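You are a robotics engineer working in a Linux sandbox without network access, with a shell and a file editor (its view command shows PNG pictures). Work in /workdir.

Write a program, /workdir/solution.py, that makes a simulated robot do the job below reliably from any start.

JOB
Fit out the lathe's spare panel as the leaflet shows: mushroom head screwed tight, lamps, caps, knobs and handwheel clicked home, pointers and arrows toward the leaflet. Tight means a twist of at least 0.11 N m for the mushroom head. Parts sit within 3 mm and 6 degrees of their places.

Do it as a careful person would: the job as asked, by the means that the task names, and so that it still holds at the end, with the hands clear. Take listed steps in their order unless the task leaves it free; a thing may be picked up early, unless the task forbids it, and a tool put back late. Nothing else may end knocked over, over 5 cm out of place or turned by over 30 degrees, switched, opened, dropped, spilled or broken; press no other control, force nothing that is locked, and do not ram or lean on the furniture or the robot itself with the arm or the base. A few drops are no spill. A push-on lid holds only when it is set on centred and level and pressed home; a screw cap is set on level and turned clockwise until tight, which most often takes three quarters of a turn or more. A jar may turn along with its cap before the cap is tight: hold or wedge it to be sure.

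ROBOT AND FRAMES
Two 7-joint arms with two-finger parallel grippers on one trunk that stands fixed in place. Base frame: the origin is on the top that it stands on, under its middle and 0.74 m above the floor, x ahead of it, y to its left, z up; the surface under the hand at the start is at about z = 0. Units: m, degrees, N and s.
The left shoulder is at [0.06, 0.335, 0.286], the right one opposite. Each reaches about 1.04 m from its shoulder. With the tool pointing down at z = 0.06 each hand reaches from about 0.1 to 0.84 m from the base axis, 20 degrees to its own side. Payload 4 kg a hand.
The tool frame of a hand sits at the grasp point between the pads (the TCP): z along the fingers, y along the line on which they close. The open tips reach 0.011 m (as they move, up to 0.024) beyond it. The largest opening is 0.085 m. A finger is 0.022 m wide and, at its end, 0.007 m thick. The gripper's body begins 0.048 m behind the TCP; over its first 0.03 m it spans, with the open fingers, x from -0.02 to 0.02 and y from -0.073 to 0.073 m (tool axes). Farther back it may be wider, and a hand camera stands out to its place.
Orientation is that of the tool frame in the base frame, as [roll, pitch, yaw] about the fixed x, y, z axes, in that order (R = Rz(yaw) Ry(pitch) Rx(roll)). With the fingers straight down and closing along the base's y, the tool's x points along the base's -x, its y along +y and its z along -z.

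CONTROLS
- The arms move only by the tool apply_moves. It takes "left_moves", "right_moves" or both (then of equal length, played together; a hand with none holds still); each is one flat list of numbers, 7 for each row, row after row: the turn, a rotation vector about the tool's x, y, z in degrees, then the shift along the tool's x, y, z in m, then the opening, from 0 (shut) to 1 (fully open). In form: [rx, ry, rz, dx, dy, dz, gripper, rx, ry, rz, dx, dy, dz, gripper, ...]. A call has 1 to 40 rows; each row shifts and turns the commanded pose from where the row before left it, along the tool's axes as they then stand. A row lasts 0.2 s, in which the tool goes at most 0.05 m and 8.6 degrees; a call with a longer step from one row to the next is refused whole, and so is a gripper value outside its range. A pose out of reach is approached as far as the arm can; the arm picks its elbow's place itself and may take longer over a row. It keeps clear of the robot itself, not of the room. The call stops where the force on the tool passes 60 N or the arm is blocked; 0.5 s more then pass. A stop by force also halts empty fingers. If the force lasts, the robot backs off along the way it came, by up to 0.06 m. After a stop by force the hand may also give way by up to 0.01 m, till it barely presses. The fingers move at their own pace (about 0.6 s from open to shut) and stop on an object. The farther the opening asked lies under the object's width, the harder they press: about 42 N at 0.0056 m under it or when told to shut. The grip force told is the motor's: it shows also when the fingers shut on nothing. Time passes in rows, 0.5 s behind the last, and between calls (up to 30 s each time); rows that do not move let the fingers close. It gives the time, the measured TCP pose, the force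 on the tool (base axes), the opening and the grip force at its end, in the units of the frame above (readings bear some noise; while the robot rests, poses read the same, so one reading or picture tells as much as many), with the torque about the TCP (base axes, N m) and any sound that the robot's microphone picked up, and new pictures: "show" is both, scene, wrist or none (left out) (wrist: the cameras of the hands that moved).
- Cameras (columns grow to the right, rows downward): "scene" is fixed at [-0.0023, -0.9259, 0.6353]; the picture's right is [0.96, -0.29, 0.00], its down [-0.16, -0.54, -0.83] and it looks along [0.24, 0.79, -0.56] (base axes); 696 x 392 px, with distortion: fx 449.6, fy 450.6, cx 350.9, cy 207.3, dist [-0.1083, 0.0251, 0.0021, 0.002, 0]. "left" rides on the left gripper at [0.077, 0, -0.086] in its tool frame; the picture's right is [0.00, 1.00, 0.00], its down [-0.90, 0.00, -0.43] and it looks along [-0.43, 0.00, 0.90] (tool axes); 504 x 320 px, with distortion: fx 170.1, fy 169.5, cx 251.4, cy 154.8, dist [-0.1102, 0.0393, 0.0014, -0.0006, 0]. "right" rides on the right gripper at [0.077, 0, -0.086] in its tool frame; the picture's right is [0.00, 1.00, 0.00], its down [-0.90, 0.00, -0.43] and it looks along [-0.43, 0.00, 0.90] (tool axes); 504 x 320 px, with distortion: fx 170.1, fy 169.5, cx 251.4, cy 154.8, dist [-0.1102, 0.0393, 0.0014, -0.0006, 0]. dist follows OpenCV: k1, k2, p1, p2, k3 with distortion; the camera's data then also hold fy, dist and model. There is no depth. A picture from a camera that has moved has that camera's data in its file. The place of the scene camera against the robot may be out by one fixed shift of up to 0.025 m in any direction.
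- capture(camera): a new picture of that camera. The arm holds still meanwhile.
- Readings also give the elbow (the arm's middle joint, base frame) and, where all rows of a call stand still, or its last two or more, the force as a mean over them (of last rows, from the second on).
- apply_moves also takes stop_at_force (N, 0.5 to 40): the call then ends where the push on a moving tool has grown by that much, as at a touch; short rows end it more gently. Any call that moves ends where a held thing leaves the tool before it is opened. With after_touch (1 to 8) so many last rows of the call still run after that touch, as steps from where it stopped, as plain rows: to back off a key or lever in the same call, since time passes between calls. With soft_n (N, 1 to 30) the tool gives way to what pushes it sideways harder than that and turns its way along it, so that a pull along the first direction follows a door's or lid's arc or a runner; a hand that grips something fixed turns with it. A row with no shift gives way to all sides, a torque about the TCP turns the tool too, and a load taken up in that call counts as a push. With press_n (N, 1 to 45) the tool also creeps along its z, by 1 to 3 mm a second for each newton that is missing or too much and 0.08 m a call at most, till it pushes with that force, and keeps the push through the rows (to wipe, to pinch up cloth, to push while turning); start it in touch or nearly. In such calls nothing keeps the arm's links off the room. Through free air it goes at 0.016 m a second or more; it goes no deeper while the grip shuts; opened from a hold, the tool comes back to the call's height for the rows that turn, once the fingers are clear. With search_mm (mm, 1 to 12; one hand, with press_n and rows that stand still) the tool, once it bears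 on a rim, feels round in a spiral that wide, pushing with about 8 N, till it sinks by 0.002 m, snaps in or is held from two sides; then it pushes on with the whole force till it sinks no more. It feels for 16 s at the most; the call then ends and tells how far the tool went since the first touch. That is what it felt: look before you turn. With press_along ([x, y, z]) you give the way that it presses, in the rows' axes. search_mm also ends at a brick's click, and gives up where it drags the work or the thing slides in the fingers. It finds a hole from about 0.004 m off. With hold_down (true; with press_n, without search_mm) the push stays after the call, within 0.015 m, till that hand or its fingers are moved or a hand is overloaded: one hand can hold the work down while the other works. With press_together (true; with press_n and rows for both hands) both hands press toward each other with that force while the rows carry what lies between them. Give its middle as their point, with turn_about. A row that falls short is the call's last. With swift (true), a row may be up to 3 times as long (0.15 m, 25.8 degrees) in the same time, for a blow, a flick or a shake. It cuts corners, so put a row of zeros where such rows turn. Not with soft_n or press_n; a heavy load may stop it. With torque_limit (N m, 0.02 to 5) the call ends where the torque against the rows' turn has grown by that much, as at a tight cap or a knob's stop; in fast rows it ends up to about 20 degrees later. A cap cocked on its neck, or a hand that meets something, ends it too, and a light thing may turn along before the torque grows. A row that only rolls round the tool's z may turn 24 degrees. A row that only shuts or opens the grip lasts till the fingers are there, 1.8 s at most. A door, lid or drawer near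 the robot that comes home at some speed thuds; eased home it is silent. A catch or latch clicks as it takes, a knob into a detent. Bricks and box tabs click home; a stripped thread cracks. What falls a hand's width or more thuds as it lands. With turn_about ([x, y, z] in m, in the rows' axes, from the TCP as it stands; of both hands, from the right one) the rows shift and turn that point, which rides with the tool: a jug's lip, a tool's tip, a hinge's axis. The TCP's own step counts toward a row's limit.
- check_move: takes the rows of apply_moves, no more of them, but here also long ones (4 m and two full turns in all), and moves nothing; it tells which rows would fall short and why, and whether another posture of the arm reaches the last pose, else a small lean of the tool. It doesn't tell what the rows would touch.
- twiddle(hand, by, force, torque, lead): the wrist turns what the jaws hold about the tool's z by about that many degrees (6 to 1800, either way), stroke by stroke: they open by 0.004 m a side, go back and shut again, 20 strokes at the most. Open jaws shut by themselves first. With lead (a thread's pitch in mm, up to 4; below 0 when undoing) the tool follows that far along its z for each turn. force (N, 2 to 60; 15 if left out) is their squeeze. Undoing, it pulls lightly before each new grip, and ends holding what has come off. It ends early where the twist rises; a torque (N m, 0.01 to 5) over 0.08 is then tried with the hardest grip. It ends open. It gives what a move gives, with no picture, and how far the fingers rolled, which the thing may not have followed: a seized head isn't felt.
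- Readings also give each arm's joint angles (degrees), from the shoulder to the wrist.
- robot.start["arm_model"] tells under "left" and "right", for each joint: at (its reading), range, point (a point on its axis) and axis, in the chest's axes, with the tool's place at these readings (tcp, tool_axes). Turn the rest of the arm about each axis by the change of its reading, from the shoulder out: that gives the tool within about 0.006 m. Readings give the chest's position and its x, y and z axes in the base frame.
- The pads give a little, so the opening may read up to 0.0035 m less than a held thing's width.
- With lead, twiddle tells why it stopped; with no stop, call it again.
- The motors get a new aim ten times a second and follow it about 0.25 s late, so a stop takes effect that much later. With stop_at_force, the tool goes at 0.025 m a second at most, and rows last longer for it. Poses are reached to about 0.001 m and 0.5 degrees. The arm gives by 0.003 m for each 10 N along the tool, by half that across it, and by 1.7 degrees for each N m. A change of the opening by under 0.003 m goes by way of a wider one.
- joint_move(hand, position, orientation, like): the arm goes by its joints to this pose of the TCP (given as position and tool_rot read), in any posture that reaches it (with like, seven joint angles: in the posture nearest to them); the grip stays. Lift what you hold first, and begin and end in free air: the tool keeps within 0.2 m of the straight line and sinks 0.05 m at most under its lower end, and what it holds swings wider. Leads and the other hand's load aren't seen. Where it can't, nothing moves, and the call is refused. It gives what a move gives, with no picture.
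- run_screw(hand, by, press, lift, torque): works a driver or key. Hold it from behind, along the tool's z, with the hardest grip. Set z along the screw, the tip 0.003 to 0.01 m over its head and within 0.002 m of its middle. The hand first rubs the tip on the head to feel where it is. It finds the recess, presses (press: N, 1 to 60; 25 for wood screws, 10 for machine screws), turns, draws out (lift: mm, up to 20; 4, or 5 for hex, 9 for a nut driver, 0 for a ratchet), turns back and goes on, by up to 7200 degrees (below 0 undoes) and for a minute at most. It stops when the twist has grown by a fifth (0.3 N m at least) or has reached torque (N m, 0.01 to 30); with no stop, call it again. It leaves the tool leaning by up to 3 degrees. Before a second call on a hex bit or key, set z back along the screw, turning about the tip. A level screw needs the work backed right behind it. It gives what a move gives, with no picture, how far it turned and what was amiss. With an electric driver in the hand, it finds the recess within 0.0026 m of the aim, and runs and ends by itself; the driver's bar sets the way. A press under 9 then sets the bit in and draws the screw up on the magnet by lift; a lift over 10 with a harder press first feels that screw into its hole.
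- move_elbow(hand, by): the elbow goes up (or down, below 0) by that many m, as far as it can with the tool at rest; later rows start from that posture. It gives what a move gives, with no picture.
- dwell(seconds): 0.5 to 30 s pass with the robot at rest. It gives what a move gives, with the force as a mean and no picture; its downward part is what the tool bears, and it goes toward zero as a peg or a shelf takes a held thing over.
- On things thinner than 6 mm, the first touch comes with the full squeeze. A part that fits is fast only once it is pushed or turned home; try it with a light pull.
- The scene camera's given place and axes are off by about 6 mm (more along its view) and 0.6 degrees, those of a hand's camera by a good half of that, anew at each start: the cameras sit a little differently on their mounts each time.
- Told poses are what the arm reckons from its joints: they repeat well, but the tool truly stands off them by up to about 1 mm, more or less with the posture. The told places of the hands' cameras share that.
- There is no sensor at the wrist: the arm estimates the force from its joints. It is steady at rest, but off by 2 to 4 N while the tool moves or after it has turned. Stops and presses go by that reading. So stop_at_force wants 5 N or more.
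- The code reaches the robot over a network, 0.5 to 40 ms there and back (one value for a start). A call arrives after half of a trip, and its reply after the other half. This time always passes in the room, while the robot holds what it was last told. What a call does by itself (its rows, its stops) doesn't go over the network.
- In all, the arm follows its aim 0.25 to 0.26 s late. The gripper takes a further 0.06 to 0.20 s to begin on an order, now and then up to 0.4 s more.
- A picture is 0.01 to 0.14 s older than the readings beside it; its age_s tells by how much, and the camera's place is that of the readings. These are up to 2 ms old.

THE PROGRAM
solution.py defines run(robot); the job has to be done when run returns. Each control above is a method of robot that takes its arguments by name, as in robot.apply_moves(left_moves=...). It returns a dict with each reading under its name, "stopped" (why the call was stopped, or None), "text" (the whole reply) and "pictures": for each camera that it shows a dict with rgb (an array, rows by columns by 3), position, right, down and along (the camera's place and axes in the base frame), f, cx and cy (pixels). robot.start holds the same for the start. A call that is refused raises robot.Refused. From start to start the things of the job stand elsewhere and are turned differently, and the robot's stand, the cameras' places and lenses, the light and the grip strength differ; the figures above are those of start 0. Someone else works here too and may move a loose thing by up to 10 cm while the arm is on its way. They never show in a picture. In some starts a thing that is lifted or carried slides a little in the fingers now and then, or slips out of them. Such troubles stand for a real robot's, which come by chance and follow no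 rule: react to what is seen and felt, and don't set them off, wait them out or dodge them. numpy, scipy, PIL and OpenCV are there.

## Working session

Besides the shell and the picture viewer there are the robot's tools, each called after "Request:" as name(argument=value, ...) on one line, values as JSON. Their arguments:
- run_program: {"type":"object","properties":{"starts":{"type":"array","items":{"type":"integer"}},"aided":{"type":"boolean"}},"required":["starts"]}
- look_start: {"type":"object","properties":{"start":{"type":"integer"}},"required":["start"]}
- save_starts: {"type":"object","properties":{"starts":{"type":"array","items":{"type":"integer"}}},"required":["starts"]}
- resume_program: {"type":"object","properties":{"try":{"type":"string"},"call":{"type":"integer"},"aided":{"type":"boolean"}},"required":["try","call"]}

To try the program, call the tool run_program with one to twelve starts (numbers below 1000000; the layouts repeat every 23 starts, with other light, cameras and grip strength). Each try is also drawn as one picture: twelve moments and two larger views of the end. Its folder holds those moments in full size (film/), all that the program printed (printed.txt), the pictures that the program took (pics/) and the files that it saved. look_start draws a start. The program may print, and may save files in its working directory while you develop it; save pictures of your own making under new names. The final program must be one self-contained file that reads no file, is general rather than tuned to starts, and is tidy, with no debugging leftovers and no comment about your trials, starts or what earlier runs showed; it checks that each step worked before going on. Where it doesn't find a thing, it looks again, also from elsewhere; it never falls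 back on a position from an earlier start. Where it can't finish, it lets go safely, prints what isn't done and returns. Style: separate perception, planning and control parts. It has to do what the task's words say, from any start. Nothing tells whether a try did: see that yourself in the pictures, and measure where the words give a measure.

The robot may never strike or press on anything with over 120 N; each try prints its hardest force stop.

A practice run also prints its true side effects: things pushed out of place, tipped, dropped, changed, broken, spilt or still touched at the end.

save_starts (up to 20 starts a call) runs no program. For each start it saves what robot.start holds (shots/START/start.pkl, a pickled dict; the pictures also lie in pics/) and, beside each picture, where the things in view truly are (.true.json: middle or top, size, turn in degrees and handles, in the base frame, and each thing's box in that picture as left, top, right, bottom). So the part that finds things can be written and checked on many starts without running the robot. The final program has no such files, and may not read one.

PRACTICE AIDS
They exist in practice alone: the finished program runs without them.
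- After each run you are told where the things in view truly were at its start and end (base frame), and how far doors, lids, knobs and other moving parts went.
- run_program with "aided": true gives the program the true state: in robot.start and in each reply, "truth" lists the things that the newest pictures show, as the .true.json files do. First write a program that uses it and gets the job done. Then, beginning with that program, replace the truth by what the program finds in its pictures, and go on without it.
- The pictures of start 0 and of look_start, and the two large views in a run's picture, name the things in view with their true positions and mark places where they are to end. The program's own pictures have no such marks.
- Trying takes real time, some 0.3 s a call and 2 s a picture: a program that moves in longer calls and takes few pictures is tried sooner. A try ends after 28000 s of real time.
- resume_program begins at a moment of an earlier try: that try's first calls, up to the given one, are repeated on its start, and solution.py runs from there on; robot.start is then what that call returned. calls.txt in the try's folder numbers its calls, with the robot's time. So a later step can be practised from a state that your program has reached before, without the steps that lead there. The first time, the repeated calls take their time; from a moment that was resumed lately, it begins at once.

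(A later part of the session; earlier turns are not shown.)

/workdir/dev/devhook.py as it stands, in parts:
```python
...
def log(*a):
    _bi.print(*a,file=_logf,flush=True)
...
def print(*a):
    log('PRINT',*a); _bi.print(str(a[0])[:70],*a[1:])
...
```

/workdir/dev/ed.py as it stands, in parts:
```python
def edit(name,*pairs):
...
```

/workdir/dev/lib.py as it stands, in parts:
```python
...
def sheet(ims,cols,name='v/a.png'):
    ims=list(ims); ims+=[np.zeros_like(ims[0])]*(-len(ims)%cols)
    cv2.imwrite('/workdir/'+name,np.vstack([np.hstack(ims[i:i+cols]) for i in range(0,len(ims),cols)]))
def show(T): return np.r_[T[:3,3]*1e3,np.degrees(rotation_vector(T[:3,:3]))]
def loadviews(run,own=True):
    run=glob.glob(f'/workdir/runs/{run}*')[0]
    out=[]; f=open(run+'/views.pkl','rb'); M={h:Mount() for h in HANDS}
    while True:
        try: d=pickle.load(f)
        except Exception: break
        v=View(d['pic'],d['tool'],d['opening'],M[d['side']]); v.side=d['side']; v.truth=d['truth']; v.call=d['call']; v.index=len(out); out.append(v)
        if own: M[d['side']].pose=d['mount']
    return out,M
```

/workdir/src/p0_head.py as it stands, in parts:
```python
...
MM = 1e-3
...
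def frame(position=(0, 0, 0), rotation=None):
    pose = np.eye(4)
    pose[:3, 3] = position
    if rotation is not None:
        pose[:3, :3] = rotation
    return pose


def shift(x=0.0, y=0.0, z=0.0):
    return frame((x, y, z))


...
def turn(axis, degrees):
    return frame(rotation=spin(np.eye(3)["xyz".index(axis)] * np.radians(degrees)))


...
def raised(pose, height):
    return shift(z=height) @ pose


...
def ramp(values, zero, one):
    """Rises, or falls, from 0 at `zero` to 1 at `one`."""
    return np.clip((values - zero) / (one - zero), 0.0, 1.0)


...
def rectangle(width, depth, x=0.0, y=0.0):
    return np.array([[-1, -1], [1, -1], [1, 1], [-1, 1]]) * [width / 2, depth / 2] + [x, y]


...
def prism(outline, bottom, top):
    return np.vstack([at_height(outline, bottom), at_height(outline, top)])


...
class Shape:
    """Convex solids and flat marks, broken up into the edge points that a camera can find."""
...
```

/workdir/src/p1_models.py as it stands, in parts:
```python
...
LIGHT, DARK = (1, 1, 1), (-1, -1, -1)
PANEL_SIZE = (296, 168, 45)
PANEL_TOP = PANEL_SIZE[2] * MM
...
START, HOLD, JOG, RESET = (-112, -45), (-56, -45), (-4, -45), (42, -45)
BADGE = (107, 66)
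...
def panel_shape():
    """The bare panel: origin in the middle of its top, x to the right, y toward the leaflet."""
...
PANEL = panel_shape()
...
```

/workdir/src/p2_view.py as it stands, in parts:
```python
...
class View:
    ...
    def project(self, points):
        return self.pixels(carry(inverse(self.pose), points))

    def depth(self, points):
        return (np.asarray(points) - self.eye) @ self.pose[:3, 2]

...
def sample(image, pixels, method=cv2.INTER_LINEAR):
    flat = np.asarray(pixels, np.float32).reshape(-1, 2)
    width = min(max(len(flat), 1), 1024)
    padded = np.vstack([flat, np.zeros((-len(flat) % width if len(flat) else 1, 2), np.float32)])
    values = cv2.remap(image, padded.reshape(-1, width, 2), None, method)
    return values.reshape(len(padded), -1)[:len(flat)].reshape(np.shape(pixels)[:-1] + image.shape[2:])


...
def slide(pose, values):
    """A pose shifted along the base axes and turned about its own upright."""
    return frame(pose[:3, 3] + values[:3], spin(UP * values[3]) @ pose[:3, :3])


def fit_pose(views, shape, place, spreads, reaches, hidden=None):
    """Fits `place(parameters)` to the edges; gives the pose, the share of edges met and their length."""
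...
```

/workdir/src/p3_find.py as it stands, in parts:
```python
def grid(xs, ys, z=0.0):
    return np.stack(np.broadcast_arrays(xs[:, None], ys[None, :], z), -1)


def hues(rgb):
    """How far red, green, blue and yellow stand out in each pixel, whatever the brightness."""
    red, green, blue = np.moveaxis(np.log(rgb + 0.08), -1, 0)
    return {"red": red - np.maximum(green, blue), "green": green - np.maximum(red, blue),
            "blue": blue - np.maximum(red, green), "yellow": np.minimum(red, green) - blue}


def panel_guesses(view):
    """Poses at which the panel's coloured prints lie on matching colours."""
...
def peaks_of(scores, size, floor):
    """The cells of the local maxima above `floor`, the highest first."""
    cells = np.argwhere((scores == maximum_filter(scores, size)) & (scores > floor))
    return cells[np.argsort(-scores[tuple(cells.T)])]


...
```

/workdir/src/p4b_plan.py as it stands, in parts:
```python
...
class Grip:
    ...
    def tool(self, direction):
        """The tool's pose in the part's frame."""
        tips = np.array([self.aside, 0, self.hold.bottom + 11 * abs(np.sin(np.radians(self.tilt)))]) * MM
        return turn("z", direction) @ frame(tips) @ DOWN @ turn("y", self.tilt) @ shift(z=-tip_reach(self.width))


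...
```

Request:
run_program(starts=[1,2,3,4,5,6,7,8,9,10,11,12], aided=true)

```text
start 1: the program ran to its end; ended at 768 s after 373 calls; force stops 0; side effects: none; picture: runs/012_start1/film.png
truly, at the start (base frame, m): stop collar middle [0.115, -0.016, 0.005], turned -100.0 degrees; scale ring middle [0.492, -0.305, 0.005], turned -175.0 degrees; mushroom head middle [0.347, 0.35, 0.014], turned 67.0 degrees; pilot lamp middle [0.111, 0.228, 0.011], turned -147.0 degrees; button cap middle [0.455, 0.268, 0.015], turned -64.0 degrees; pilot lamp middle [0.157, 0.327, 0.011], turned -146.0 degrees; button cap middle [0.317, 0.427, 0.015], turned -18.0 degrees; mode knob middle [0.112, -0.173, 0.013], turned -124.0 degrees; feed knob middle [0.383, -0.287, 0.013], turned -33.0 degrees; jog key cap middle [0.401, -0.174, 0.008], turned 120.0 degrees; reset key cap middle [0.232, -0.222, 0.008], turned -117.0 degrees; handwheel middle [0.212, -0.427, 0.015], turned -21.0 degrees; leaflet middle [0.544, 0.014, 0.133], turned -86.0 degrees; notebook middle [0.62, 0.5, 0.007], turned -96.0 degrees
truly, at the end (base frame, m): stop collar middle [0.329, 0.108, 0.05], turned -41.0 degrees; scale ring middle [0.275, -0.105, 0.05], turned -125.0 degrees; mushroom head middle [0.329, 0.108, 0.073], turned 16.0 degrees; button cap middle [0.25, 0.112, 0.062], turned -23.0 degrees; button cap middle [0.25, 0.056, 0.062], turned -98.0 degrees; mode knob middle [0.331, 0.032, 0.062], turned -92.0 degrees; feed knob middle [0.331, -0.036, 0.062], turned -89.0 degrees; jog key cap middle [0.25, 0.004, 0.056], turned -90.0 degrees; reset key cap middle [0.25, -0.042, 0.056], turned -90.0 degrees; handwheel middle [0.212, -0.427, 0.015], turned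 -21.0 degrees
mushroom head: the mushroom head is no longer there
START lamp: no clear way for the right hand
START lamp: no clear way for the right hand
handwheel: no clear way for the left hand
handwheel: no clear way for the left hand
handwheel: no clear way for the left hand
handwheel: no clear way for the left hand
Not done: ['handwheel']

start 2: the program ran to its end; ended at 850 s after 388 calls; force stops 0; side effects: none; picture: runs/012_start2/film.png
truly, at the start (base frame, m): stop collar middle [0.494, 0.164, 0.005], turned 158.0 degrees; scale ring middle [0.286, -0.434, 0.005], turned 143.0 degrees; mushroom head middle [0.09, 0.084, 0.014], turned 91.0 degrees; pilot lamp middle [0.217, 0.102, 0.011], turned -143.0 degrees; button cap middle [0.058, -0.147, 0.015], turned -15.0 degrees; pilot lamp middle [0.224, 0.16, 0.011], turned 151.0 degrees; button cap middle [0.359, -0.15, 0.015], turned 48.0 degrees; mode knob middle [0.275, -0.612, 0.013], turned 11.0 degrees; feed knob middle [0.019, -0.251, 0.013], turned 30.0 degrees; jog key cap middle [0.106, -0.134, 0.008], turned 108.0 degrees; reset key cap middle [0.095, -0.472, 0.008], turned -102.0 degrees; handwheel middle [-0.011, -0.443, 0.015], turned -132.0 degrees; leaflet middle [0.504, -0.257, 0.133], turned -90.0 degrees; notebook middle [0.57, 0.35, 0.007], turned -96.0 degrees
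truly, at the end (base frame, m): stop collar middle [0.279, -0.042, 0.05], turned 158.0 degrees; scale ring middle [0.225, -0.255, 0.05], turned -167.0 degrees; mushroom head middle [0.279, -0.042, 0.073], turned 32.0 degrees; button cap middle [0.2, -0.038, 0.062], turned -45.0 degrees; button cap middle [0.2, -0.094, 0.062], turned -2.0 degrees; feed knob middle [0.019, -0.251, 0.013], turned 30.0 degrees; jog key cap middle [0.2, -0.146, 0.056], turned -90.0 degrees; reset key cap middle [0.2, -0.192, 0.056], turned -89.0 degrees; handwheel middle [0.225, -0.255, 0.072], turned -93.0 degrees
START cap: no clear way for the left hand
FEED knob: no clear way for the left hand
FEED knob: no clear way for the left hand
FEED knob: no clear way for the left hand
FEED knob: no clear way for the left hand
handwheel: stopped in row 17 (right hand): the held thing left the too
Not done: ['FEED knob']

start 3: the program ran to its end; ended at 61 s after 32 calls; force stops 0; side effects: none; picture: runs/012_start3/film.png
truly, at the start (base frame, m): stop collar middle [0.039, 0.121, 0.005], turned -49.0 degrees; scale ring middle [0.453, -0.248, 0.005], turned -120.0 degrees; mushroom head middle [0.386, 0.295, 0.014], turned 58.0 degrees; pilot lamp middle [0.373, 0.216, 0.011], turned -125.0 degrees; button cap middle [0.116, 0.066, 0.015], turned 83.0 degrees; button cap middle [0.418, -0.028, 0.015], turned 155.0 degrees; mode knob middle [0.318, -0.45, 0.013], turned 22.0 degrees; feed knob middle [0.289, -0.377, 0.013], turned 53.0 degrees; jog key cap middle [0.369, -0.212, 0.008], turned -19.0 degrees; reset key cap middle [0.123, -0.102, 0.008], turned 137.0 degrees; handwheel middle [0.204, -0.26, 0.015], turned 29.0 degrees; leaflet middle [0.585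, 0.031, 0.133], turned -91.0 degrees
truly, at the end (base frame, m): stop collar middle [0.039, 0.121, 0.005], turned -49.0 degrees; scale ring middle [0.453, -0.248, 0.005], turned -120.0 degrees; mushroom head middle [0.386, 0.295, 0.014], turned 58.0 degrees; pilot lamp middle [0.373, 0.216, 0.011], turned -125.0 degrees; button cap middle [0.116, 0.066, 0.015], turned 83.0 degrees; pilot lamp middle [0.457, 0.084, 0.011], turned -20.0 degrees; button cap middle [0.418, -0.028, 0.015], turned 155.0 degrees; mode knob middle [0.318, -0.45, 0.013], turned 22.0 degrees; feed knob middle [0.289, -0.377, 0.013], turned 53.0 degrees; jog key cap middle [0.369, -0.212, 0.008], turned -19.0 degrees; reset key cap middle [0.123, -0.102, 0.008], turned 137.0 degrees; handwheel middle [0.204, -0.26, 0.015], turned 29.0 degrees; leaflet middle [0.585, 0.031, 0.133], turned -91.0 degrees
~~~~~~~~~~~~^^
  File "solution.py", line 1729, in do
    self.scout.find_furniture(self.pictures)
    ~~~~~~~~~~~~~~~~~~~~~~~~~^^^^^^^^^^^^^^^
  File "solution.py", line 1457, in find_furniture
    raise Setback("the panel is nowhere to be seen")
<run_path>.Setback: the panel is nowhere to be seen

start 4: the program ran to its end; ended at 567 s after 316 calls; force stops 0; side effects: none; picture: runs/012_start4/film.png
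truly, at the start (base frame, m): stop collar middle [0.105, 0.216, 0.005], turned -71.0 degrees; scale ring middle [0.172, -0.254, 0.005], turned 82.0 degrees; mushroom head middle [0.277, 0.194, 0.014], turned -156.0 degrees; button cap middle [0.14, 0.055, 0.015], turned -96.0 degrees; button cap middle [0.381, 0.243, 0.015], turned 86.0 degrees; mode knob middle [0.332, -0.368, 0.013], turned 101.0 degrees; feed knob middle [0.111, -0.403, 0.013], turned -164.0 degrees; jog key cap middle [0.397, -0.296, 0.008], turned -60.0 degrees; reset key cap middle [0.235, -0.344, 0.008], turned 132.0 degrees; handwheel middle [0.435, -0.513, 0.015], turned -117.0 degrees; leaflet middle [0.541, -0.075, 0.133], turned -91.0 degrees; notebook middle [0.62, 0.4, 0.007], turned -96.0 degrees
truly, at the end (base frame, m): stop collar middle [0.329, 0.009, 0.05], turned -30.0 degrees; scale ring middle [0.172, -0.254, 0.005], turned 82.0 degrees; mushroom head middle [0.277, 0.194, 0.014], turned -156.0 degrees; button cap middle [0.25, 0.012, 0.062], turned -77.0 degrees; button cap middle [0.25, -0.044, 0.062], turned 45.0 degrees; mode knob middle [0.331, -0.068, 0.062], turned -90.0 degrees; feed knob middle [0.331, -0.136, 0.062], turned -85.0 degrees; jog key cap middle [0.25, -0.096, 0.056], turned -91.0 degrees; reset key cap middle [0.25, -0.142, 0.056], turned -90.0 degrees; handwheel middle [0.435, -0.513, 0.015], turned -117.0 degrees
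scale ring: no clear way for the left hand
scale ring: no clear way for the left hand
scale ring: no clear way for the left hand
scale ring: no clear way for the left hand
mushroom head: the fingers met something beside the mushroom head
mushroom head: the fingers met something beside the mushroom head
mushroom head: the fingers met something beside the mushroom head
mushroom head: the fingers met something beside the mushroom head
Not done: ['scale ring', 'mushroom head', 'handwheel']

start 5: the program ran to its end; ended at 61 s after 32 calls; force stops 0; side effects: none; picture: runs/012_start5/film.png
truly, at the start (base frame, m): stop collar middle [0.341, 0.287, 0.005], turned 166.0 degrees; scale ring middle [0.478, -0.323, 0.005], turned 80.0 degrees; mushroom head middle [0.289, 0.361, 0.014], turned 101.0 degrees; pilot lamp middle [0.067, 0.084, 0.011], turned -163.0 degrees; button cap middle [0.191, -0.006, 0.015], turned -165.0 degrees; pilot lamp middle [0.162, -0.069, 0.011], turned -17.0 degrees; button cap middle [0.157, 0.318, 0.015], turned 102.0 degrees; mode knob middle [0.181, -0.343, 0.013], turned 48.0 degrees; feed knob middle [0.128, -0.166, 0.013], turned 40.0 degrees; jog key cap middle [0.224, -0.222, 0.008], turned 154.0 degrees; reset key cap middle [0.521, -0.386, 0.008], turned 76.0 degrees; handwheel middle [0.291, -0.288, 0.015], turned 46.0 degrees; leaflet middle [0.545, 0.008, 0.133], turned -79.0 degrees; notebook middle [0.62, 0.5, 0.007], turned -96.0 degrees
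truly, at the end (base frame, m): stop collar middle [0.341, 0.287, 0.005], turned 166.0 degrees; scale ring middle [0.478, -0.323, 0.005], turned 80.0 degrees; mushroom head middle [0.289, 0.361, 0.014], turned 101.0 degrees; pilot lamp middle [0.067, 0.084, 0.011], turned -163.0 degrees; button cap middle [0.191, -0.006, 0.015], turned -165.0 degrees; pilot lamp middle [0.162, -0.069, 0.011], turned -17.0 degrees; button cap middle [0.157, 0.318, 0.015], turned 102.0 degrees; mode knob middle [0.181, -0.343, 0.013], turned 48.0 degrees; feed knob middle [0.128, -0.166, 0.013], turned 40.0 degrees; jog key cap middle [0.224, -0.222, 0.008], turned 154.0 degrees; reset key cap middle [0.521, -0.386, 0.008], turned 76.0 degrees; handwheel middle [0.291, -0.288, 0.015], turned 46.0 degrees; leaflet middle [0.545, 0.008, 0.133], turned -79.0 degrees
~~~~~~~~~~~~^^
  File "solution.py", line 1729, in do
    self.scout.find_furniture(self.pictures)
    ~~~~~~~~~~~~~~~~~~~~~~~~~^^^^^^^^^^^^^^^
  File "solution.py", line 1457, in find_furniture
    raise Setback("the panel is nowhere to be seen")
<run_path>.Setback: the panel is nowhere to be seen

start 6: the program ran to its end; ended at 677 s after 331 calls; force stops 0; side effects: none; picture: runs/012_start6/film.png
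truly, at the start (base frame, m): stop collar middle [0.134, 0.192, 0.005], turned -171.0 degrees; scale ring middle [0.163, -0.149, 0.005], turned 96.0 degrees; mushroom head middle [0.156, -0.034, 0.014], turned 145.0 degrees; pilot lamp middle [0.262, 0.093, 0.011], turned -51.0 degrees; button cap middle [0.345, 0.326, 0.015], turned -103.0 degrees; pilot lamp middle [0.195, 0.035, 0.011], turned 134.0 degrees; button cap middle [0.4, 0.218, 0.015], turned 76.0 degrees; mode knob middle [0.419, -0.336, 0.013], turned -153.0 degrees; feed knob middle [0.245, -0.317, 0.013], turned 98.0 degrees; jog key cap middle [0.378, -0.43, 0.008], turned 132.0 degrees; reset key cap middle [0.164, -0.359, 0.008], turned 5.0 degrees; handwheel middle [0.178, -0.246, 0.015], turned 160.0 degrees; leaflet middle [0.581, -0.093, 0.133], turned -83.0 degrees; notebook middle [0.62, 0.4, 0.007], turned -96.0 degrees
truly, at the end (base frame, m): stop collar middle [0.329, 0.008, 0.05], turned 179.0 degrees; scale ring middle [0.275, -0.206, 0.05], turned 55.0 degrees; mushroom head middle [0.329, 0.008, 0.073], turned 177.0 degrees; button cap middle [0.25, 0.012, 0.062], turned -163.0 degrees; button cap middle [0.25, -0.044, 0.062], turned 37.0 degrees; mode knob middle [0.331, -0.068, 0.062], turned -90.0 degrees; feed knob middle [0.331, -0.136, 0.062], turned -89.0 degrees; jog key cap middle [0.25, -0.096, 0.056], turned -90.0 degrees; reset key cap middle [0.164, -0.359, 0.008], turned 5.0 degrees; handwheel middle [0.178, -0.246, 0.015], turned 160.0 degrees
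RESET key cap: no clear way for the left hand
RESET key cap: no clear way for the left hand
RESET key cap: no clear way for the left hand
RESET key cap: no clear way for the left hand
handwheel: no clear way for the left hand
handwheel: no clear way for the left hand
handwheel: no clear way for the left hand
handwheel: no clear way for the left hand
Not done: ['RESET key cap', 'handwheel']

start 7: the program ran to its end; ended at 713 s after 344 calls; force stops 0; side effects: none; picture: runs/012_start7/film.png
truly, at the start (base frame, m): stop collar middle [0.491, 0.101, 0.005], turned -51.0 degrees; scale ring middle [0.368, -0.457, 0.005], turned 36.0 degrees; mushroom head middle [0.045, -0.105, 0.014], turned -51.0 degrees; pilot lamp middle [0.284, 0.026, 0.011], turned 7.0 degrees; button cap middle [0.286, 0.248, 0.015], turned -84.0 degrees; pilot lamp middle [0.131, -0.149, 0.011], turned 78.0 degrees; button cap middle [0.393, 0.175, 0.015], turned 56.0 degrees; mode knob middle [0.185, -0.131, 0.013], turned 93.0 degrees; feed knob middle [0.164, -0.543, 0.013], turned 25.0 degrees; jog key cap middle [0.146, -0.213, 0.008], turned 162.0 degrees; reset key cap middle [0.275, -0.484, 0.008], turned -90.0 degrees; handwheel middle [0.085, -0.553, 0.015], turned 6.0 degrees; leaflet middle [0.547, -0.183, 0.133], turned -90.0 degrees; notebook middle [0.62, 0.3, 0.007], turned -96.0 degrees
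truly, at the end (base frame, m): stop collar middle [0.33, -0.092, 0.05], turned -33.0 degrees; scale ring middle [0.275, -0.304, 0.05], turned 66.0 degrees; mushroom head middle [0.329, -0.092, 0.073], turned -20.0 degrees; button cap middle [0.25, -0.088, 0.062], turned -105.0 degrees; button cap middle [0.25, -0.144, 0.062], turned 35.0 degrees; mode knob middle [0.331, -0.168, 0.062], turned -90.0 degrees; feed knob middle [0.331, -0.236, 0.062], turned -91.0 degrees; jog key cap middle [0.25, -0.196, 0.056], turned -92.0 degrees; reset key cap middle [0.25, -0.242, 0.056], turned -90.0 degrees; handwheel middle [0.275, -0.305, 0.072], turned -90.0 degrees
stop collar: the stop collar is no longer there
Not done: []

start 8: the program ran to its end; ended at 65 s after 34 calls; force stops 0; side effects: none; picture: runs/012_start8/film.png
truly, at the start (base frame, m): stop collar middle [0.539, 0.279, 0.005], turned -88.0 degrees; scale ring middle [0.305, -0.228, 0.005], turned 113.0 degrees; mushroom head middle [0.399, 0.192, 0.014], turned 163.0 degrees; pilot lamp middle [0.104, 0.04, 0.011], turned 91.0 degrees; button cap middle [0.313, 0.244, 0.015], turned 110.0 degrees; pilot lamp middle [0.158, -0.013, 0.011], turned -134.0 degrees; button cap middle [0.326, 0.349, 0.015], turned 133.0 degrees; mode knob middle [0.157, -0.277, 0.013], turned -177.0 degrees; feed knob middle [0.287, -0.323, 0.013], turned -37.0 degrees; jog key cap middle [0.21, -0.254, 0.008], turned 87.0 degrees; reset key cap middle [0.213, -0.372, 0.008], turned -127.0 degrees; handwheel middle [0.372, -0.42, 0.015], turned 172.0 degrees; leaflet middle [0.557, -0.007, 0.133], turned -87.0 degrees
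truly, at the end (base frame, m): stop collar middle [0.539, 0.279, 0.005], turned -88.0 degrees; scale ring middle [0.305, -0.228, 0.005], turned 113.0 degrees; mushroom head middle [0.399, 0.192, 0.014], turned 163.0 degrees; pilot lamp middle [0.104, 0.04, 0.011], turned 91.0 degrees; button cap middle [0.313, 0.244, 0.015], turned 110.0 degrees; pilot lamp middle [0.158, -0.013, 0.011], turned -134.0 degrees; button cap middle [0.326, 0.349, 0.015], turned 133.0 degrees; mode knob middle [0.157, -0.277, 0.013], turned -177.0 degrees; feed knob middle [0.287, -0.323, 0.013], turned -37.0 degrees; jog key cap middle [0.21, -0.254, 0.008], turned 87.0 degrees; reset key cap middle [0.213, -0.372, 0.008], turned -127.0 degrees; handwheel middle [0.372, -0.42, 0.015], turned 172.0 degrees; leaflet middle [0.557, -0.007, 0.133], turned -87.0 degrees
~~~~~~~~~~~~^^
  File "solution.py", line 1729, in do
    self.scout.find_furniture(self.pictures)
    ~~~~~~~~~~~~~~~~~~~~~~~~~^^^^^^^^^^^^^^^
  File "solution.py", line 1457, in find_furniture
    raise Setback("the panel is nowhere to be seen")
<run_path>.Setback: the panel is nowhere to be seen

start 9: the program ran to its end; ended at 546 s after 320 calls; force stops 0; side effects: none; picture: runs/012_start9/film.png
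truly, at the start (base frame, m): stop collar middle [0.329, 0.335, 0.005], turned 46.0 degrees; scale ring middle [0.385, -0.343, 0.005], turned -141.0 degrees; mushroom head middle [0.174, 0.39, 0.014], turned 80.0 degrees; pilot lamp middle [0.316, 0.447, 0.011], turned -13.0 degrees; button cap middle [0.087, 0.2, 0.015], turned 159.0 degrees; pilot lamp middle [0.287, 0.41, 0.011], turned 31.0 degrees; button cap middle [0.36, 0.256, 0.015], turned -6.0 degrees; mode knob middle [0.124, -0.185, 0.013], turned 115.0 degrees; feed knob middle [0.138, -0.123, 0.013], turned -164.0 degrees; jog key cap middle [0.234, -0.172, 0.008], turned -34.0 degrees; reset key cap middle [0.17, -0.058, 0.008], turned -97.0 degrees; handwheel middle [0.223, -0.288, 0.015], turned 20.0 degrees; leaflet middle [0.51, -0.047, 0.133], turned -88.0 degrees; notebook middle [0.62, 0.5, 0.007], turned -96.0 degrees
truly, at the end (base frame, m): stop collar middle [0.329, 0.108, 0.05], turned 6.0 degrees; scale ring middle [0.275, -0.105, 0.05], turned -91.0 degrees; mushroom head middle [0.174, 0.39, 0.014], turned 80.0 degrees; button cap middle [0.25, 0.112, 0.062], turned 160.0 degrees; button cap middle [0.25, 0.056, 0.062], turned -6.0 degrees; mode knob middle [0.124, -0.185, 0.013], turned 115.0 degrees; feed knob middle [0.331, -0.036, 0.062], turned -90.0 degrees; jog key cap middle [0.25, 0.004, 0.056], turned -91.0 degrees; reset key cap middle [0.25, -0.042, 0.056], turned -89.0 degrees; handwheel middle [0.275, -0.105, 0.072], turned -90.0 degrees
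mushroom head: no clear way for the right hand
mushroom head: no clear way for the right hand
mushroom head: no clear way for the right hand
mushroom head: no clear way for the right hand
START cap: no clear way for the right hand
MODE knob: no clear way for the left hand
MODE knob: no clear way for the left hand
MODE knob: no clear way for the left hand
MODE knob: no clear way for the left hand
Not done: ['mushroom head', 'MODE knob']

start 10: the program ran to its end; ended at 720 s after 356 calls; force stops 0; side effects: none; picture: runs/012_start10/film.png
truly, at the start (base frame, m): stop collar middle [0.376, 0.127, 0.005], turned 58.0 degrees; scale ring middle [0.518, -0.369, 0.005], turned 144.0 degrees; mushroom head middle [0.504, 0.264, 0.014], turned 126.0 degrees; pilot lamp middle [0.305, 0.203, 0.011], turned 64.0 degrees; button cap middle [0.427, -0.102, 0.015], turned -103.0 degrees; pilot lamp middle [0.423, 0.051, 0.011], turned -34.0 degrees; button cap middle [0.172, -0.039, 0.015], turned 82.0 degrees; mode knob middle [0.078, -0.246, 0.013], turned -95.0 degrees; feed knob middle [0.161, -0.118, 0.013], turned -178.0 degrees; jog key cap middle [0.086, -0.191, 0.008], turned -87.0 degrees; reset key cap middle [0.223, -0.301, 0.008], turned 161.0 degrees; handwheel middle [0.265, -0.372, 0.015], turned -5.0 degrees; leaflet middle [0.583, -0.06, 0.133], turned -84.0 degrees; notebook middle [0.62, 0.4, 0.007], turned -96.0 degrees
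truly, at the end (base frame, m): stop collar middle [0.329, 0.008, 0.05], turned 48.0 degrees; scale ring middle [0.275, -0.206, 0.05], turned 175.0 degrees; mushroom head middle [0.329, 0.008, 0.073], turned 88.0 degrees; button cap middle [0.25, 0.012, 0.062], turned -68.0 degrees; button cap middle [0.25, -0.044, 0.062], turned 72.0 degrees; mode knob middle [0.078, -0.246, 0.013], turned -95.0 degrees; feed knob middle [0.331, -0.136, 0.062], turned -90.0 degrees; jog key cap middle [0.086, -0.191, 0.008], turned -87.0 degrees; reset key cap middle [0.25, -0.142, 0.056], turned -90.0 degrees; handwheel middle [0.275, -0.205, 0.072], turned -91.0 degrees
START cap: stopped in row 8 (right hand): the held thing left the tool
JOG key cap: no clear way for the left hand
JOG key cap: no clear way for the left hand
JOG key cap: no clear way for the left hand
JOG key cap: no clear way for the left hand
RESET key cap: no clear way for the left hand
MODE knob: no clear way for the left hand
MODE knob: no clear way for the left hand
MODE knob: no clear way for the left hand
MODE knob: no clear way for the left hand
handwheel: stopped in row 8 (left hand): the held thing left the tool;
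Not done: ['JOG key cap', 'MODE knob']

start 11: the program ran to its end; ended at 60 s after 32 calls; force stops 0; side effects: none; picture: runs/012_start11/film.png
truly, at the start (base frame, m): stop collar middle [0.375, 0.408, 0.005], turned 4.0 degrees; scale ring middle [0.352, -0.27, 0.005], turned -33.0 degrees; mushroom head middle [0.395, 0.281, 0.014], turned 29.0 degrees; pilot lamp middle [0.204, 0.272, 0.011], turned 41.0 degrees; button cap middle [0.192, 0.028, 0.015], turned -135.0 degrees; pilot lamp middle [0.161, 0.286, 0.011], turned -158.0 degrees; button cap middle [0.152, 0.178, 0.015], turned 158.0 degrees; mode knob middle [0.226, -0.225, 0.013], turned 86.0 degrees; feed knob middle [0.399, -0.436, 0.013], turned -90.0 degrees; jog key cap middle [0.229, -0.276, 0.008], turned -151.0 degrees; reset key cap middle [0.136, -0.205, 0.008], turned -66.0 degrees; handwheel middle [0.267, -0.343, 0.015], turned -93.0 degrees; leaflet middle [0.568, -0.056, 0.133], turned -93.0 degrees; notebook middle [0.62, 0.5, 0.007], turned -96.0 degrees
truly, at the end (base frame, m): stop collar middle [0.375, 0.408, 0.005], turned 4.0 degrees; scale ring middle [0.352, -0.27, 0.005], turned -33.0 degrees; mushroom head middle [0.395, 0.281, 0.014], turned 29.0 degrees; button cap middle [0.192, 0.028, 0.015], turned -135.0 degrees; button cap middle [0.152, 0.178, 0.015], turned 158.0 degrees; mode knob middle [0.226, -0.225, 0.013], turned 86.0 degrees; feed knob middle [0.399, -0.436, 0.013], turned -90.0 degrees; jog key cap middle [0.229, -0.276, 0.008], turned -151.0 degrees; reset key cap middle [0.136, -0.205, 0.008], turned -66.0 degrees; handwheel middle [0.267, -0.343, 0.015], turned -93.0 degrees; leaflet middle [0.568, -0.056,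 0.133], turned -93.0 degrees
~~~~~~~~~~~~^^
  File "solution.py", line 1729, in do
    self.scout.find_furniture(self.pictures)
    ~~~~~~~~~~~~~~~~~~~~~~~~~^^^^^^^^^^^^^^^
  File "solution.py", line 1457, in find_furniture
    raise Setback("the panel is nowhere to be seen")
<run_path>.Setback: the panel is nowhere to be seen

start 12: the program ran to its end; ended at 65 s after 34 calls; force stops 0; side effects: none; picture: runs/012_start12/film.png
truly, at the start (base frame, m): stop collar middle [0.335, 0.346, 0.005], turned 159.0 degrees; scale ring middle [0.126, -0.228, 0.005], turned 151.0 degrees; mushroom head middle [0.071, 0.236, 0.014], turned 45.0 degrees; pilot lamp middle [0.103, 0.094, 0.011], turned -101.0 degrees; button cap middle [0.139, 0.178, 0.015], turned 171.0 degrees; pilot lamp middle [0.411, 0.367, 0.011], turned 58.0 degrees; button cap middle [0.226, 0.192, 0.015], turned -121.0 degrees; mode knob middle [0.373, -0.189, 0.013], turned -20.0 degrees; feed knob middle [0.291, -0.31, 0.013], turned -112.0 degrees; jog key cap middle [0.226, -0.257, 0.008], turned 78.0 degrees; reset key cap middle [0.151, 0.105, 0.008], turned -15.0 degrees; handwheel middle [0.118, -0.103, 0.015], turned 43.0 degrees; leaflet middle [0.544, 0.103, 0.133], turned -82.0 degrees; notebook middle [0.62, 0.5, 0.007], turned -96.0 degrees
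truly, at the end (base frame, m): stop collar middle [0.335, 0.346, 0.005], turned 159.0 degrees; scale ring middle [0.126, -0.228, 0.005], turned 151.0 degrees; mushroom head middle [0.071, 0.236, 0.014], turned 45.0 degrees; pilot lamp middle [0.103, 0.094, 0.011], turned -101.0 degrees; button cap middle [0.139, 0.178, 0.015], turned 171.0 degrees; button cap middle [0.226, 0.192, 0.015], turned -121.0 degrees; mode knob middle [0.373, -0.189, 0.013], turned -20.0 degrees; feed knob middle [0.291, -0.31, 0.013], turned -112.0 degrees; jog key cap middle [0.226, -0.257, 0.008], turned 78.0 degrees; reset key cap middle [0.151, 0.105, 0.008], turned -15.0 degrees; handwheel middle [0.118, -0.103, 0.015], turned 43.0 degrees; leaflet middle [0.544, 0.103, 0.133], turned -82.0 degrees
~~~~~~~~~~~~^^
  File "solution.py", line 1729, in do
    self.scout.find_furniture(self.pictures)
    ~~~~~~~~~~~~~~~~~~~~~~~~~^^^^^^^^^^^^^^^
  File "solution.py", line 1457, in find_furniture
    raise Setback("the panel is nowhere to be seen")
<run_path>.Setback: the panel is nowhere to be seen
```

```bash
cd /workdir; tail -qn1 runs/012_*/log.txt | tr '\n' ';'; grep -h "check_move" runs/012_*/log.txt | cut -c1-260 | head -5; grep -c check_move runs/012_*/log.txt | tr '\n' ' '; grep -h TIPPED runs/012_*/log.txt | head -5; cat > dev/t8.py <<'EOF'
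from dev.lib import *
ims=[]
for r in ('012_start3','012_start5','012_start8'):
    V,M=loadviews(r)
    ims+=[v.rgb[...,::-1].astype(np.uint8) for v in V[:3]]
sheet(ims,3)
EOF
python3 -m dev.t8
```

```text
END 373 calls 73 views 507 s real;END 356 calls 75 views 512 s real;END 32 calls 10 views 56 s real;END 34 calls 10 views 58 s real;END 388 calls 73 views 598 s real;END 32 calls 10 views 54 s real;END 316 calls 62 views 390 s real;END 32 calls 10 views 55 s real;END 331 calls 64 views 464 s real;END 344 calls 74 views 515 s real;END 34 calls 10 views 61 s real;END 320 calls 64 views 407 s real;#71 check_move right hand would fall short: row 29 (row 29: the arm would meet the robot's body; short by 0.004 m and 0.0 degrees; no clear posture reaches the last pose from here; it does with the tool turned by [15.0, 3.0, -3.0] degrees about the base axes)
#72 check_move right hand would fall short: row 23 (row 23: the arm would meet the robot's body; short by 0.004 m and 0.0 degrees; no clear posture reaches the last pose from here; it does with the tool turned by [15.0, 3.0, -3.0] degrees about the base axes)
#73 check_move right hand would fall short: row 26 (row 26: the arm would meet the robot's body; short by 0.004 m and 0.0 degrees; no clear posture reaches the last pose from here; it does with the tool turned by [15.0, 3.0, -3.0] degrees about the base axes)
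runs/012_start1/log.txt:0 runs/012_start10/log.txt:0 runs/012_start11/log.txt:0 runs/012_start12/log.txt:0 runs/012_start2/log.txt:0 runs/012_start3/log.txt:0 runs/012_start4/log.txt:3 runs/012_start5/log.txt:0 runs/012_start6/log.txt:0 runs/012_start7/log.txt:0 runs/012_start8/log.txt:0 runs/012_start9/log.txt:0 
```

View /workdir/v/a.png

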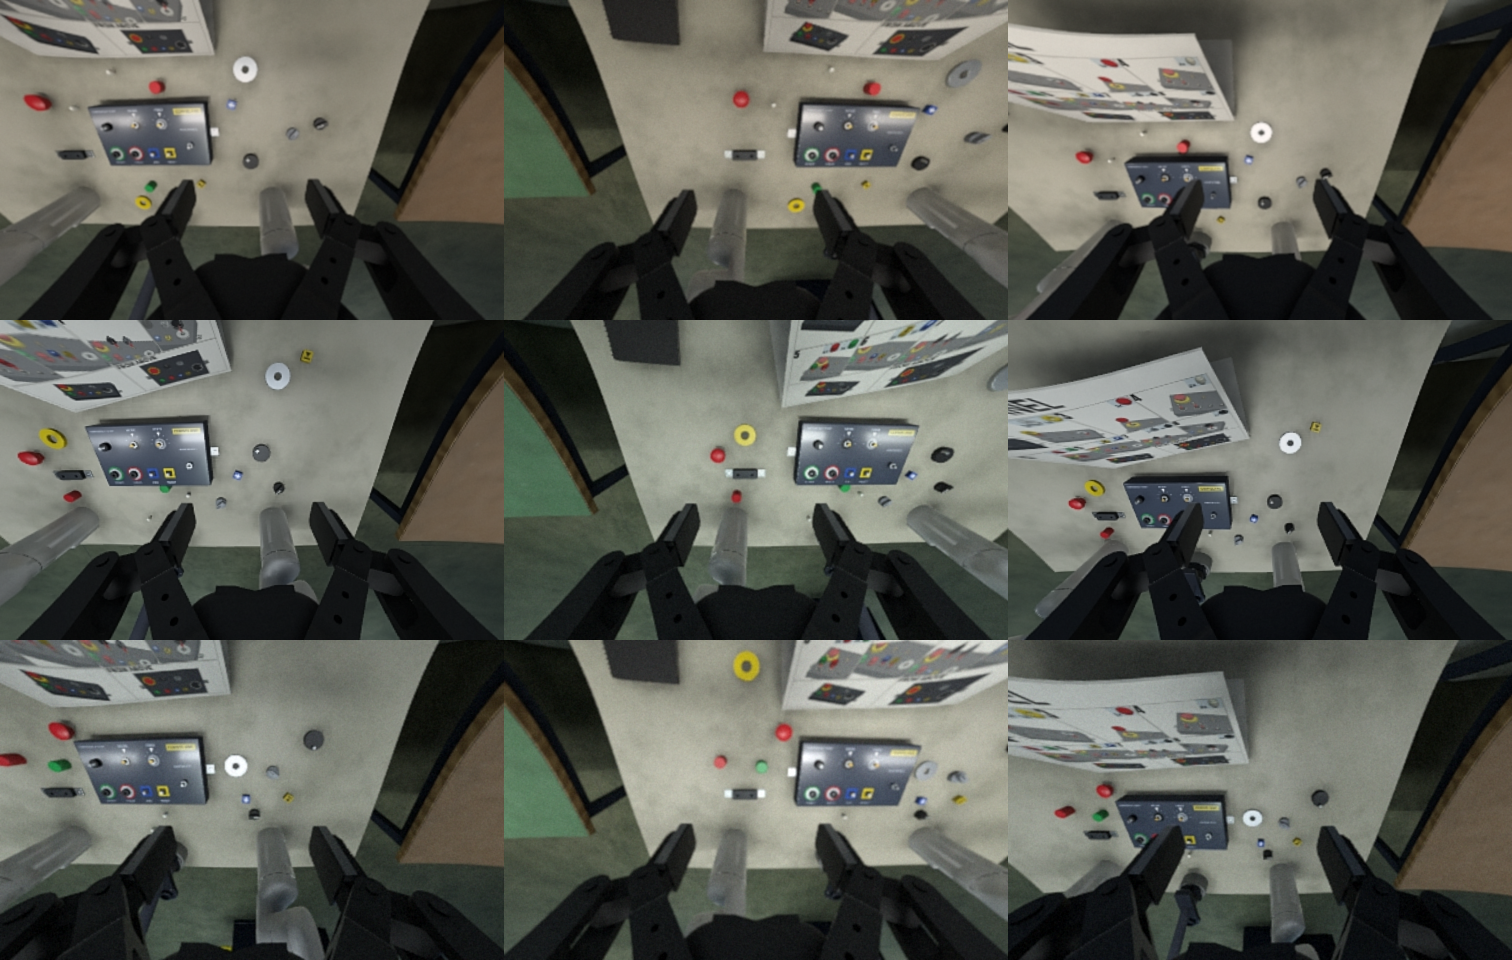

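```bash
cd /workdir && python3 - <<'EOF'
from dev.ed import edit
edit('p1_',('def panel_shape():','def panel_shapes():'),
('''    return Shape(posts, marks, outlined=0)
''','''    box = prism(rectangle(*PANEL_SIZE[:2]), -PANEL_SIZE[2], -0.2)
    return Shape(posts, marks, outlined=0), Shape([box], marks, DARK, spacing=4.0)
'''),('PANEL = panel_shape()','PANEL, PANEL_FROM_AFAR = panel_shapes()'),
('"""The bare panel: origin','"""The prints of the bare panel, and the same with its box: origin'))
EOF
cat > dev/t8.py <<'EOF'
from dev.lib import *
for r in sorted(glob.glob('runs/012*')):
    V,M=loadviews(r[5:]+'/',own=False); out=[]
    for v in V[:2]:
        if v.tool[2,3]<.3: continue
        for guess in panel_guesses(v):
            pose, share, length = fit_pose([v], PANEL_FROM_AFAR, lambda values: slide(guess, values),[0.01, 0.01, .004, 0.1], (7,5, 3, 2, 1.5))
            p2,s2,l2=fit_pose([v], PANEL, lambda values: slide(pose, values),[0.001, 0.001, 1e-6, 0.001], (1.5,))
            out.append(f'{show(pose)[[0,1,5]].round()} {share:.2f} {length:.0f} {s2:.2f}')
    print(r[9:],*out,sep=' | ')
EOF
sed -i "s#run=glob.glob(f'/workdir/runs/{run}\*')\[0\]#run=(glob.glob(f'/workdir/runs/{run}')+glob.glob(f'/workdir/runs/{run}*'))[0]#" dev/lib.py; python3 -m dev.t8
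```

```text
start1 | [ 342. -785.  143.] 0.13 725 0.14 | [ 374. -766.  143.] 0.14 739 0.11
start10 | [268. -60. -52.] 0.15 672 0.15 | [ 223. -860.  144.] 0.15 634 0.12 | [ 299. -101.  -90.] 0.74 725 0.75 | [365. 700. -33.] 0.13 868 0.13
start11 | [ 385. -777.  143.] 0.11 743 0.11 | [ 283. -737.   -0.] 0.24 758 0.15 | [330. 766. -32.] 0.09 819 0.13 | [294.   2. -90.] 0.78 713 0.77
start12 | [ 243.   96. -118.] 0.15 695 0.19 | [293.  -3. -90.] 0.79 710 0.72 | [324. 784. -35.] 0.08 776 0.11 | [270. 246.  21.] 0.13 678 0.12
start2 | [ 249. -153.  -90.] 0.71 692 0.83 | [407. 662. -32.] 0.08 848 0.11
start3 | [ 382. -758.  136.] 0.07 761 0.09 | [ 427. -742.    0.] 0.22 837 0.11 | [225. 784. -38.] 0.09 677 0.08 | [355. 785. -38.] 0.07 777 0.07
start4 | [ 217. -873.  142.] 0.18 609 0.16 | [ 160. -878.  141.] 0.15 625 0.15 | [ 294. -102.  -90.] 0.70 720 0.73 | [401. 700. -33.] 0.08 929 0.08
start5 | [ 251. -816.  119.] 0.09 660 0.08 | [ 357. -744.    0.] 0.20 809 0.12 | [319. 779. -32.] 0.11 840 0.13 | [275. 789. -32.] 0.11 761 0.13
start6 | [393. 712. -32.] 0.12 951 0.12 | [318. 701. -32.] 0.12 799 0.12 | [ 276. -826.   10.] 0.11 691 0.08 | [ 218. -864.  144.] 0.16 624 0.13
start7 | [ 292. -207.  -90.] 0.70 727 0.72 | [347. 608. -33.] 0.06 784 0.07
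start8 | [ 147. -803.  136.] 0.11 677 0.08 | [ 360. -782.  142.] 0.12 721 0.09 | [322. 776. -34.] 0.14 769 0.14 | [365. 782. -37.] 0.12 745 0.11
start9 | [ 372. -786.  136.] 0.10 727 0.12 | [ 338. -796.  143.] 0.09 706 0.10 | [296.   1. -90.] 0.76 702 0.77 | [325. 773. -33.] 0.14 855 0.16
```

```bash
cd /workdir && python3 - <<'EOF'
from dev.ed import edit
edit('p3_',('def panel_guesses(view):','def peaks_of','''def panel_guesses(view):
    """Poses at which the panel's coloured prints lie on spots of matching colour."""
    step = 3 * MM
    points = grid(np.arange(-0.2, 1.1, step), np.arange(-0.9, 0.9, step), PANEL_TOP)
    pixels = view.project(points)
    clear = (sample(view.open_sky, pixels) > 0) & (view.depth(points) > 0.05)
    white = np.percentile(view.rgb[view.open_sky > 0], 80, axis=0)
    spots = {}
    for name, hue in hues(cv2.blur(sample(view.rgb, pixels), (2, 2)) / white).items():
        small = cv2.morphologyEx(np.float32(np.maximum(hue, 0)), cv2.MORPH_TOPHAT, np.ones((17, 17), np.uint8))
        spots[name] = cv2.GaussianBlur(ramp(small, 0.05, 0.3) * clear, (0, 0), 4)
    prints = [("green", START), ("red", HOLD), ("blue", JOG), ("yellow", RESET), ("yellow", BADGE)]
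    turns = np.array([turn("z", angle) @ shift(-HOLD[0] * MM, -HOLD[1] * MM) for angle in range(0, 360, 2)])
    guesses = []
    for row, column in peaks_of(spots["red"], 9, 0.02)[:200]:
        poses = frame(points[row, column]) @ turns
        score = 0
        for name, place in prints:
            cells = ((poses @ np.r_[np.multiply(place, MM), 0, 1])[:, :3] - points[0, 0])[:, 1::-1] / step
            score = score + np.log(np.minimum(sample(spots[name], cells), 0.5) + 0.01)
        guesses.append((score.max(), poses[np.argmax(score)]))
    return [pose for _, pose in sorted(guesses, key=lambda guess: -guess[0])[:6]]


'''),
('''            pose, share, length = fit_pose([view], PANEL, lambda values: slide(guess, values),
                                           [0.01, 0.01, 1e-6, 0.1], (5, 3, 2, 1.5))
            if share > 0.45 and share * length > most:
                best, most = pose, share * length
''','''            pose, share, length = fit_pose([view], PANEL_FROM_AFAR, lambda values: slide(guess, values),
                                           [0.01, 0.01, 0.004, 0.1], (7, 5, 3, 2, 1.5))
            if share > 0.45 and share * length > most:
                best, most = raised(pose, PANEL_TOP - pose[2, 3]), share * length
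'''),('best, most = None, 60.0','best, most = None, 180.0'))
EOF
sed -i 's/for guess in panel_guesses(v):/for guess in panel_guesses(v)[:1]:/' dev/t8.py; python3 -m dev.t8; python3 -m dev.t5 | cut -c1-100 | head -30
```

```text
start1 | [291.   2. -90.] 0.74 698 0.69
start10 | [ 299. -867.  141.] 0.10 575 0.10 | [ 299. -101.  -90.] 0.74 725 0.75
start11 | [296.   3. -90.] 0.71 714 0.74 | [294.   2. -90.] 0.78 713 0.77
start12 | [ 248.   99. -120.] 0.15 722 0.19 | [ 322.  760. -177.] 0.15 758 0.05
start2 | [ 249. -153.  -90.] 0.71 692 0.83
start3 | [299.   0. -88.] 0.47 714 0.44 | [516. 777. -40.] 0.09 536 0.08
start4 | [ 314. -107.  -90.] 0.56 754 0.42 | [ 294. -102.  -90.] 0.70 720 0.73
start5 | [295.   0. -90.] 0.69 716 0.71 | [295.  -0. -90.] 0.73 703 0.79
start6 | [298. -98. -90.] 0.66 721 0.74 | [ 277. -861.  137.] 0.11 618 0.11
start7 | [ 292. -207.  -90.] 0.70 727 0.72
start8 | [309.   7. -90.] 0.72 747 0.69 | [296.   0. -90.] 0.68 713 0.73
start9 | [291.  -3. -90.] 0.75 707 0.72 | [ 334.  719. -171.] 0.15 810 0.12
0 None
1 [299.  -3. -90.] leaf rel [-17. 245.   4.] err [-3. -3.  1.] nb [array([-504.,  320.])] 1.0
2 [ 247. -147.  -90.] leaf rel [109. 257.   0.] err [ 4.  1. -0.] nb [array([-498.,  321.])] 1.2
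3 [297.   2. -90.] leaf rel [-32. 287.  -1.] err [-2.  0. -0.] nb [] 1.0
4 None
5 None
6 [ 294. -104.  -90.] leaf rel [-11. 287.   7.] err [-2. -0. -1.] nb [array([-504.,  325.])] 1.0
7 None
8 [294.   1. -90.] leaf rel [  8. 263.   3.] err [-2.  1. -0.] nb [] 1.4
9 None
10 [ 294. -101.  -90.] leaf rel [-41. 289.   6.] err [ 3.  1. -2.] nb [array([-501.,  326.])] 1.0
11 None
12 None
13 [ 293. -199.  -90.] leaf rel [ 64. 265.   2.] err [-3.  2. -1.] nb [] 0.9
14 None
15 [295.  -2. -90.] leaf rel [ 42. 282.   6.] err [-4.  1.  0.] nb [] 1.0
16 [547.   1. 180.] leaf rel [-19. 286. -13.] err [-2. -4.  0.] nb [] 1.2
17 [295.   2. -90.] leaf rel [-74. 275.   8.] err [-2.  0. -0.] nb [array([-496.,  327.])] 1.1
18 None
19 None
20 [294. -97. -90.] leaf rel [-12. 244.  11.] err [-1.  2.  0.] nb [array([-500.,  322.])] 1.3
21 None
22 [245. -51. -90.] leaf rel [ 44. 239.   6.] err [-2.  3. -0.] nb [array([-500.,  325.])] 1.0
23 None
24 None
46 None
[-0.43 -0.26 -0.04] [ 0.46  0.25 -0.03]
```

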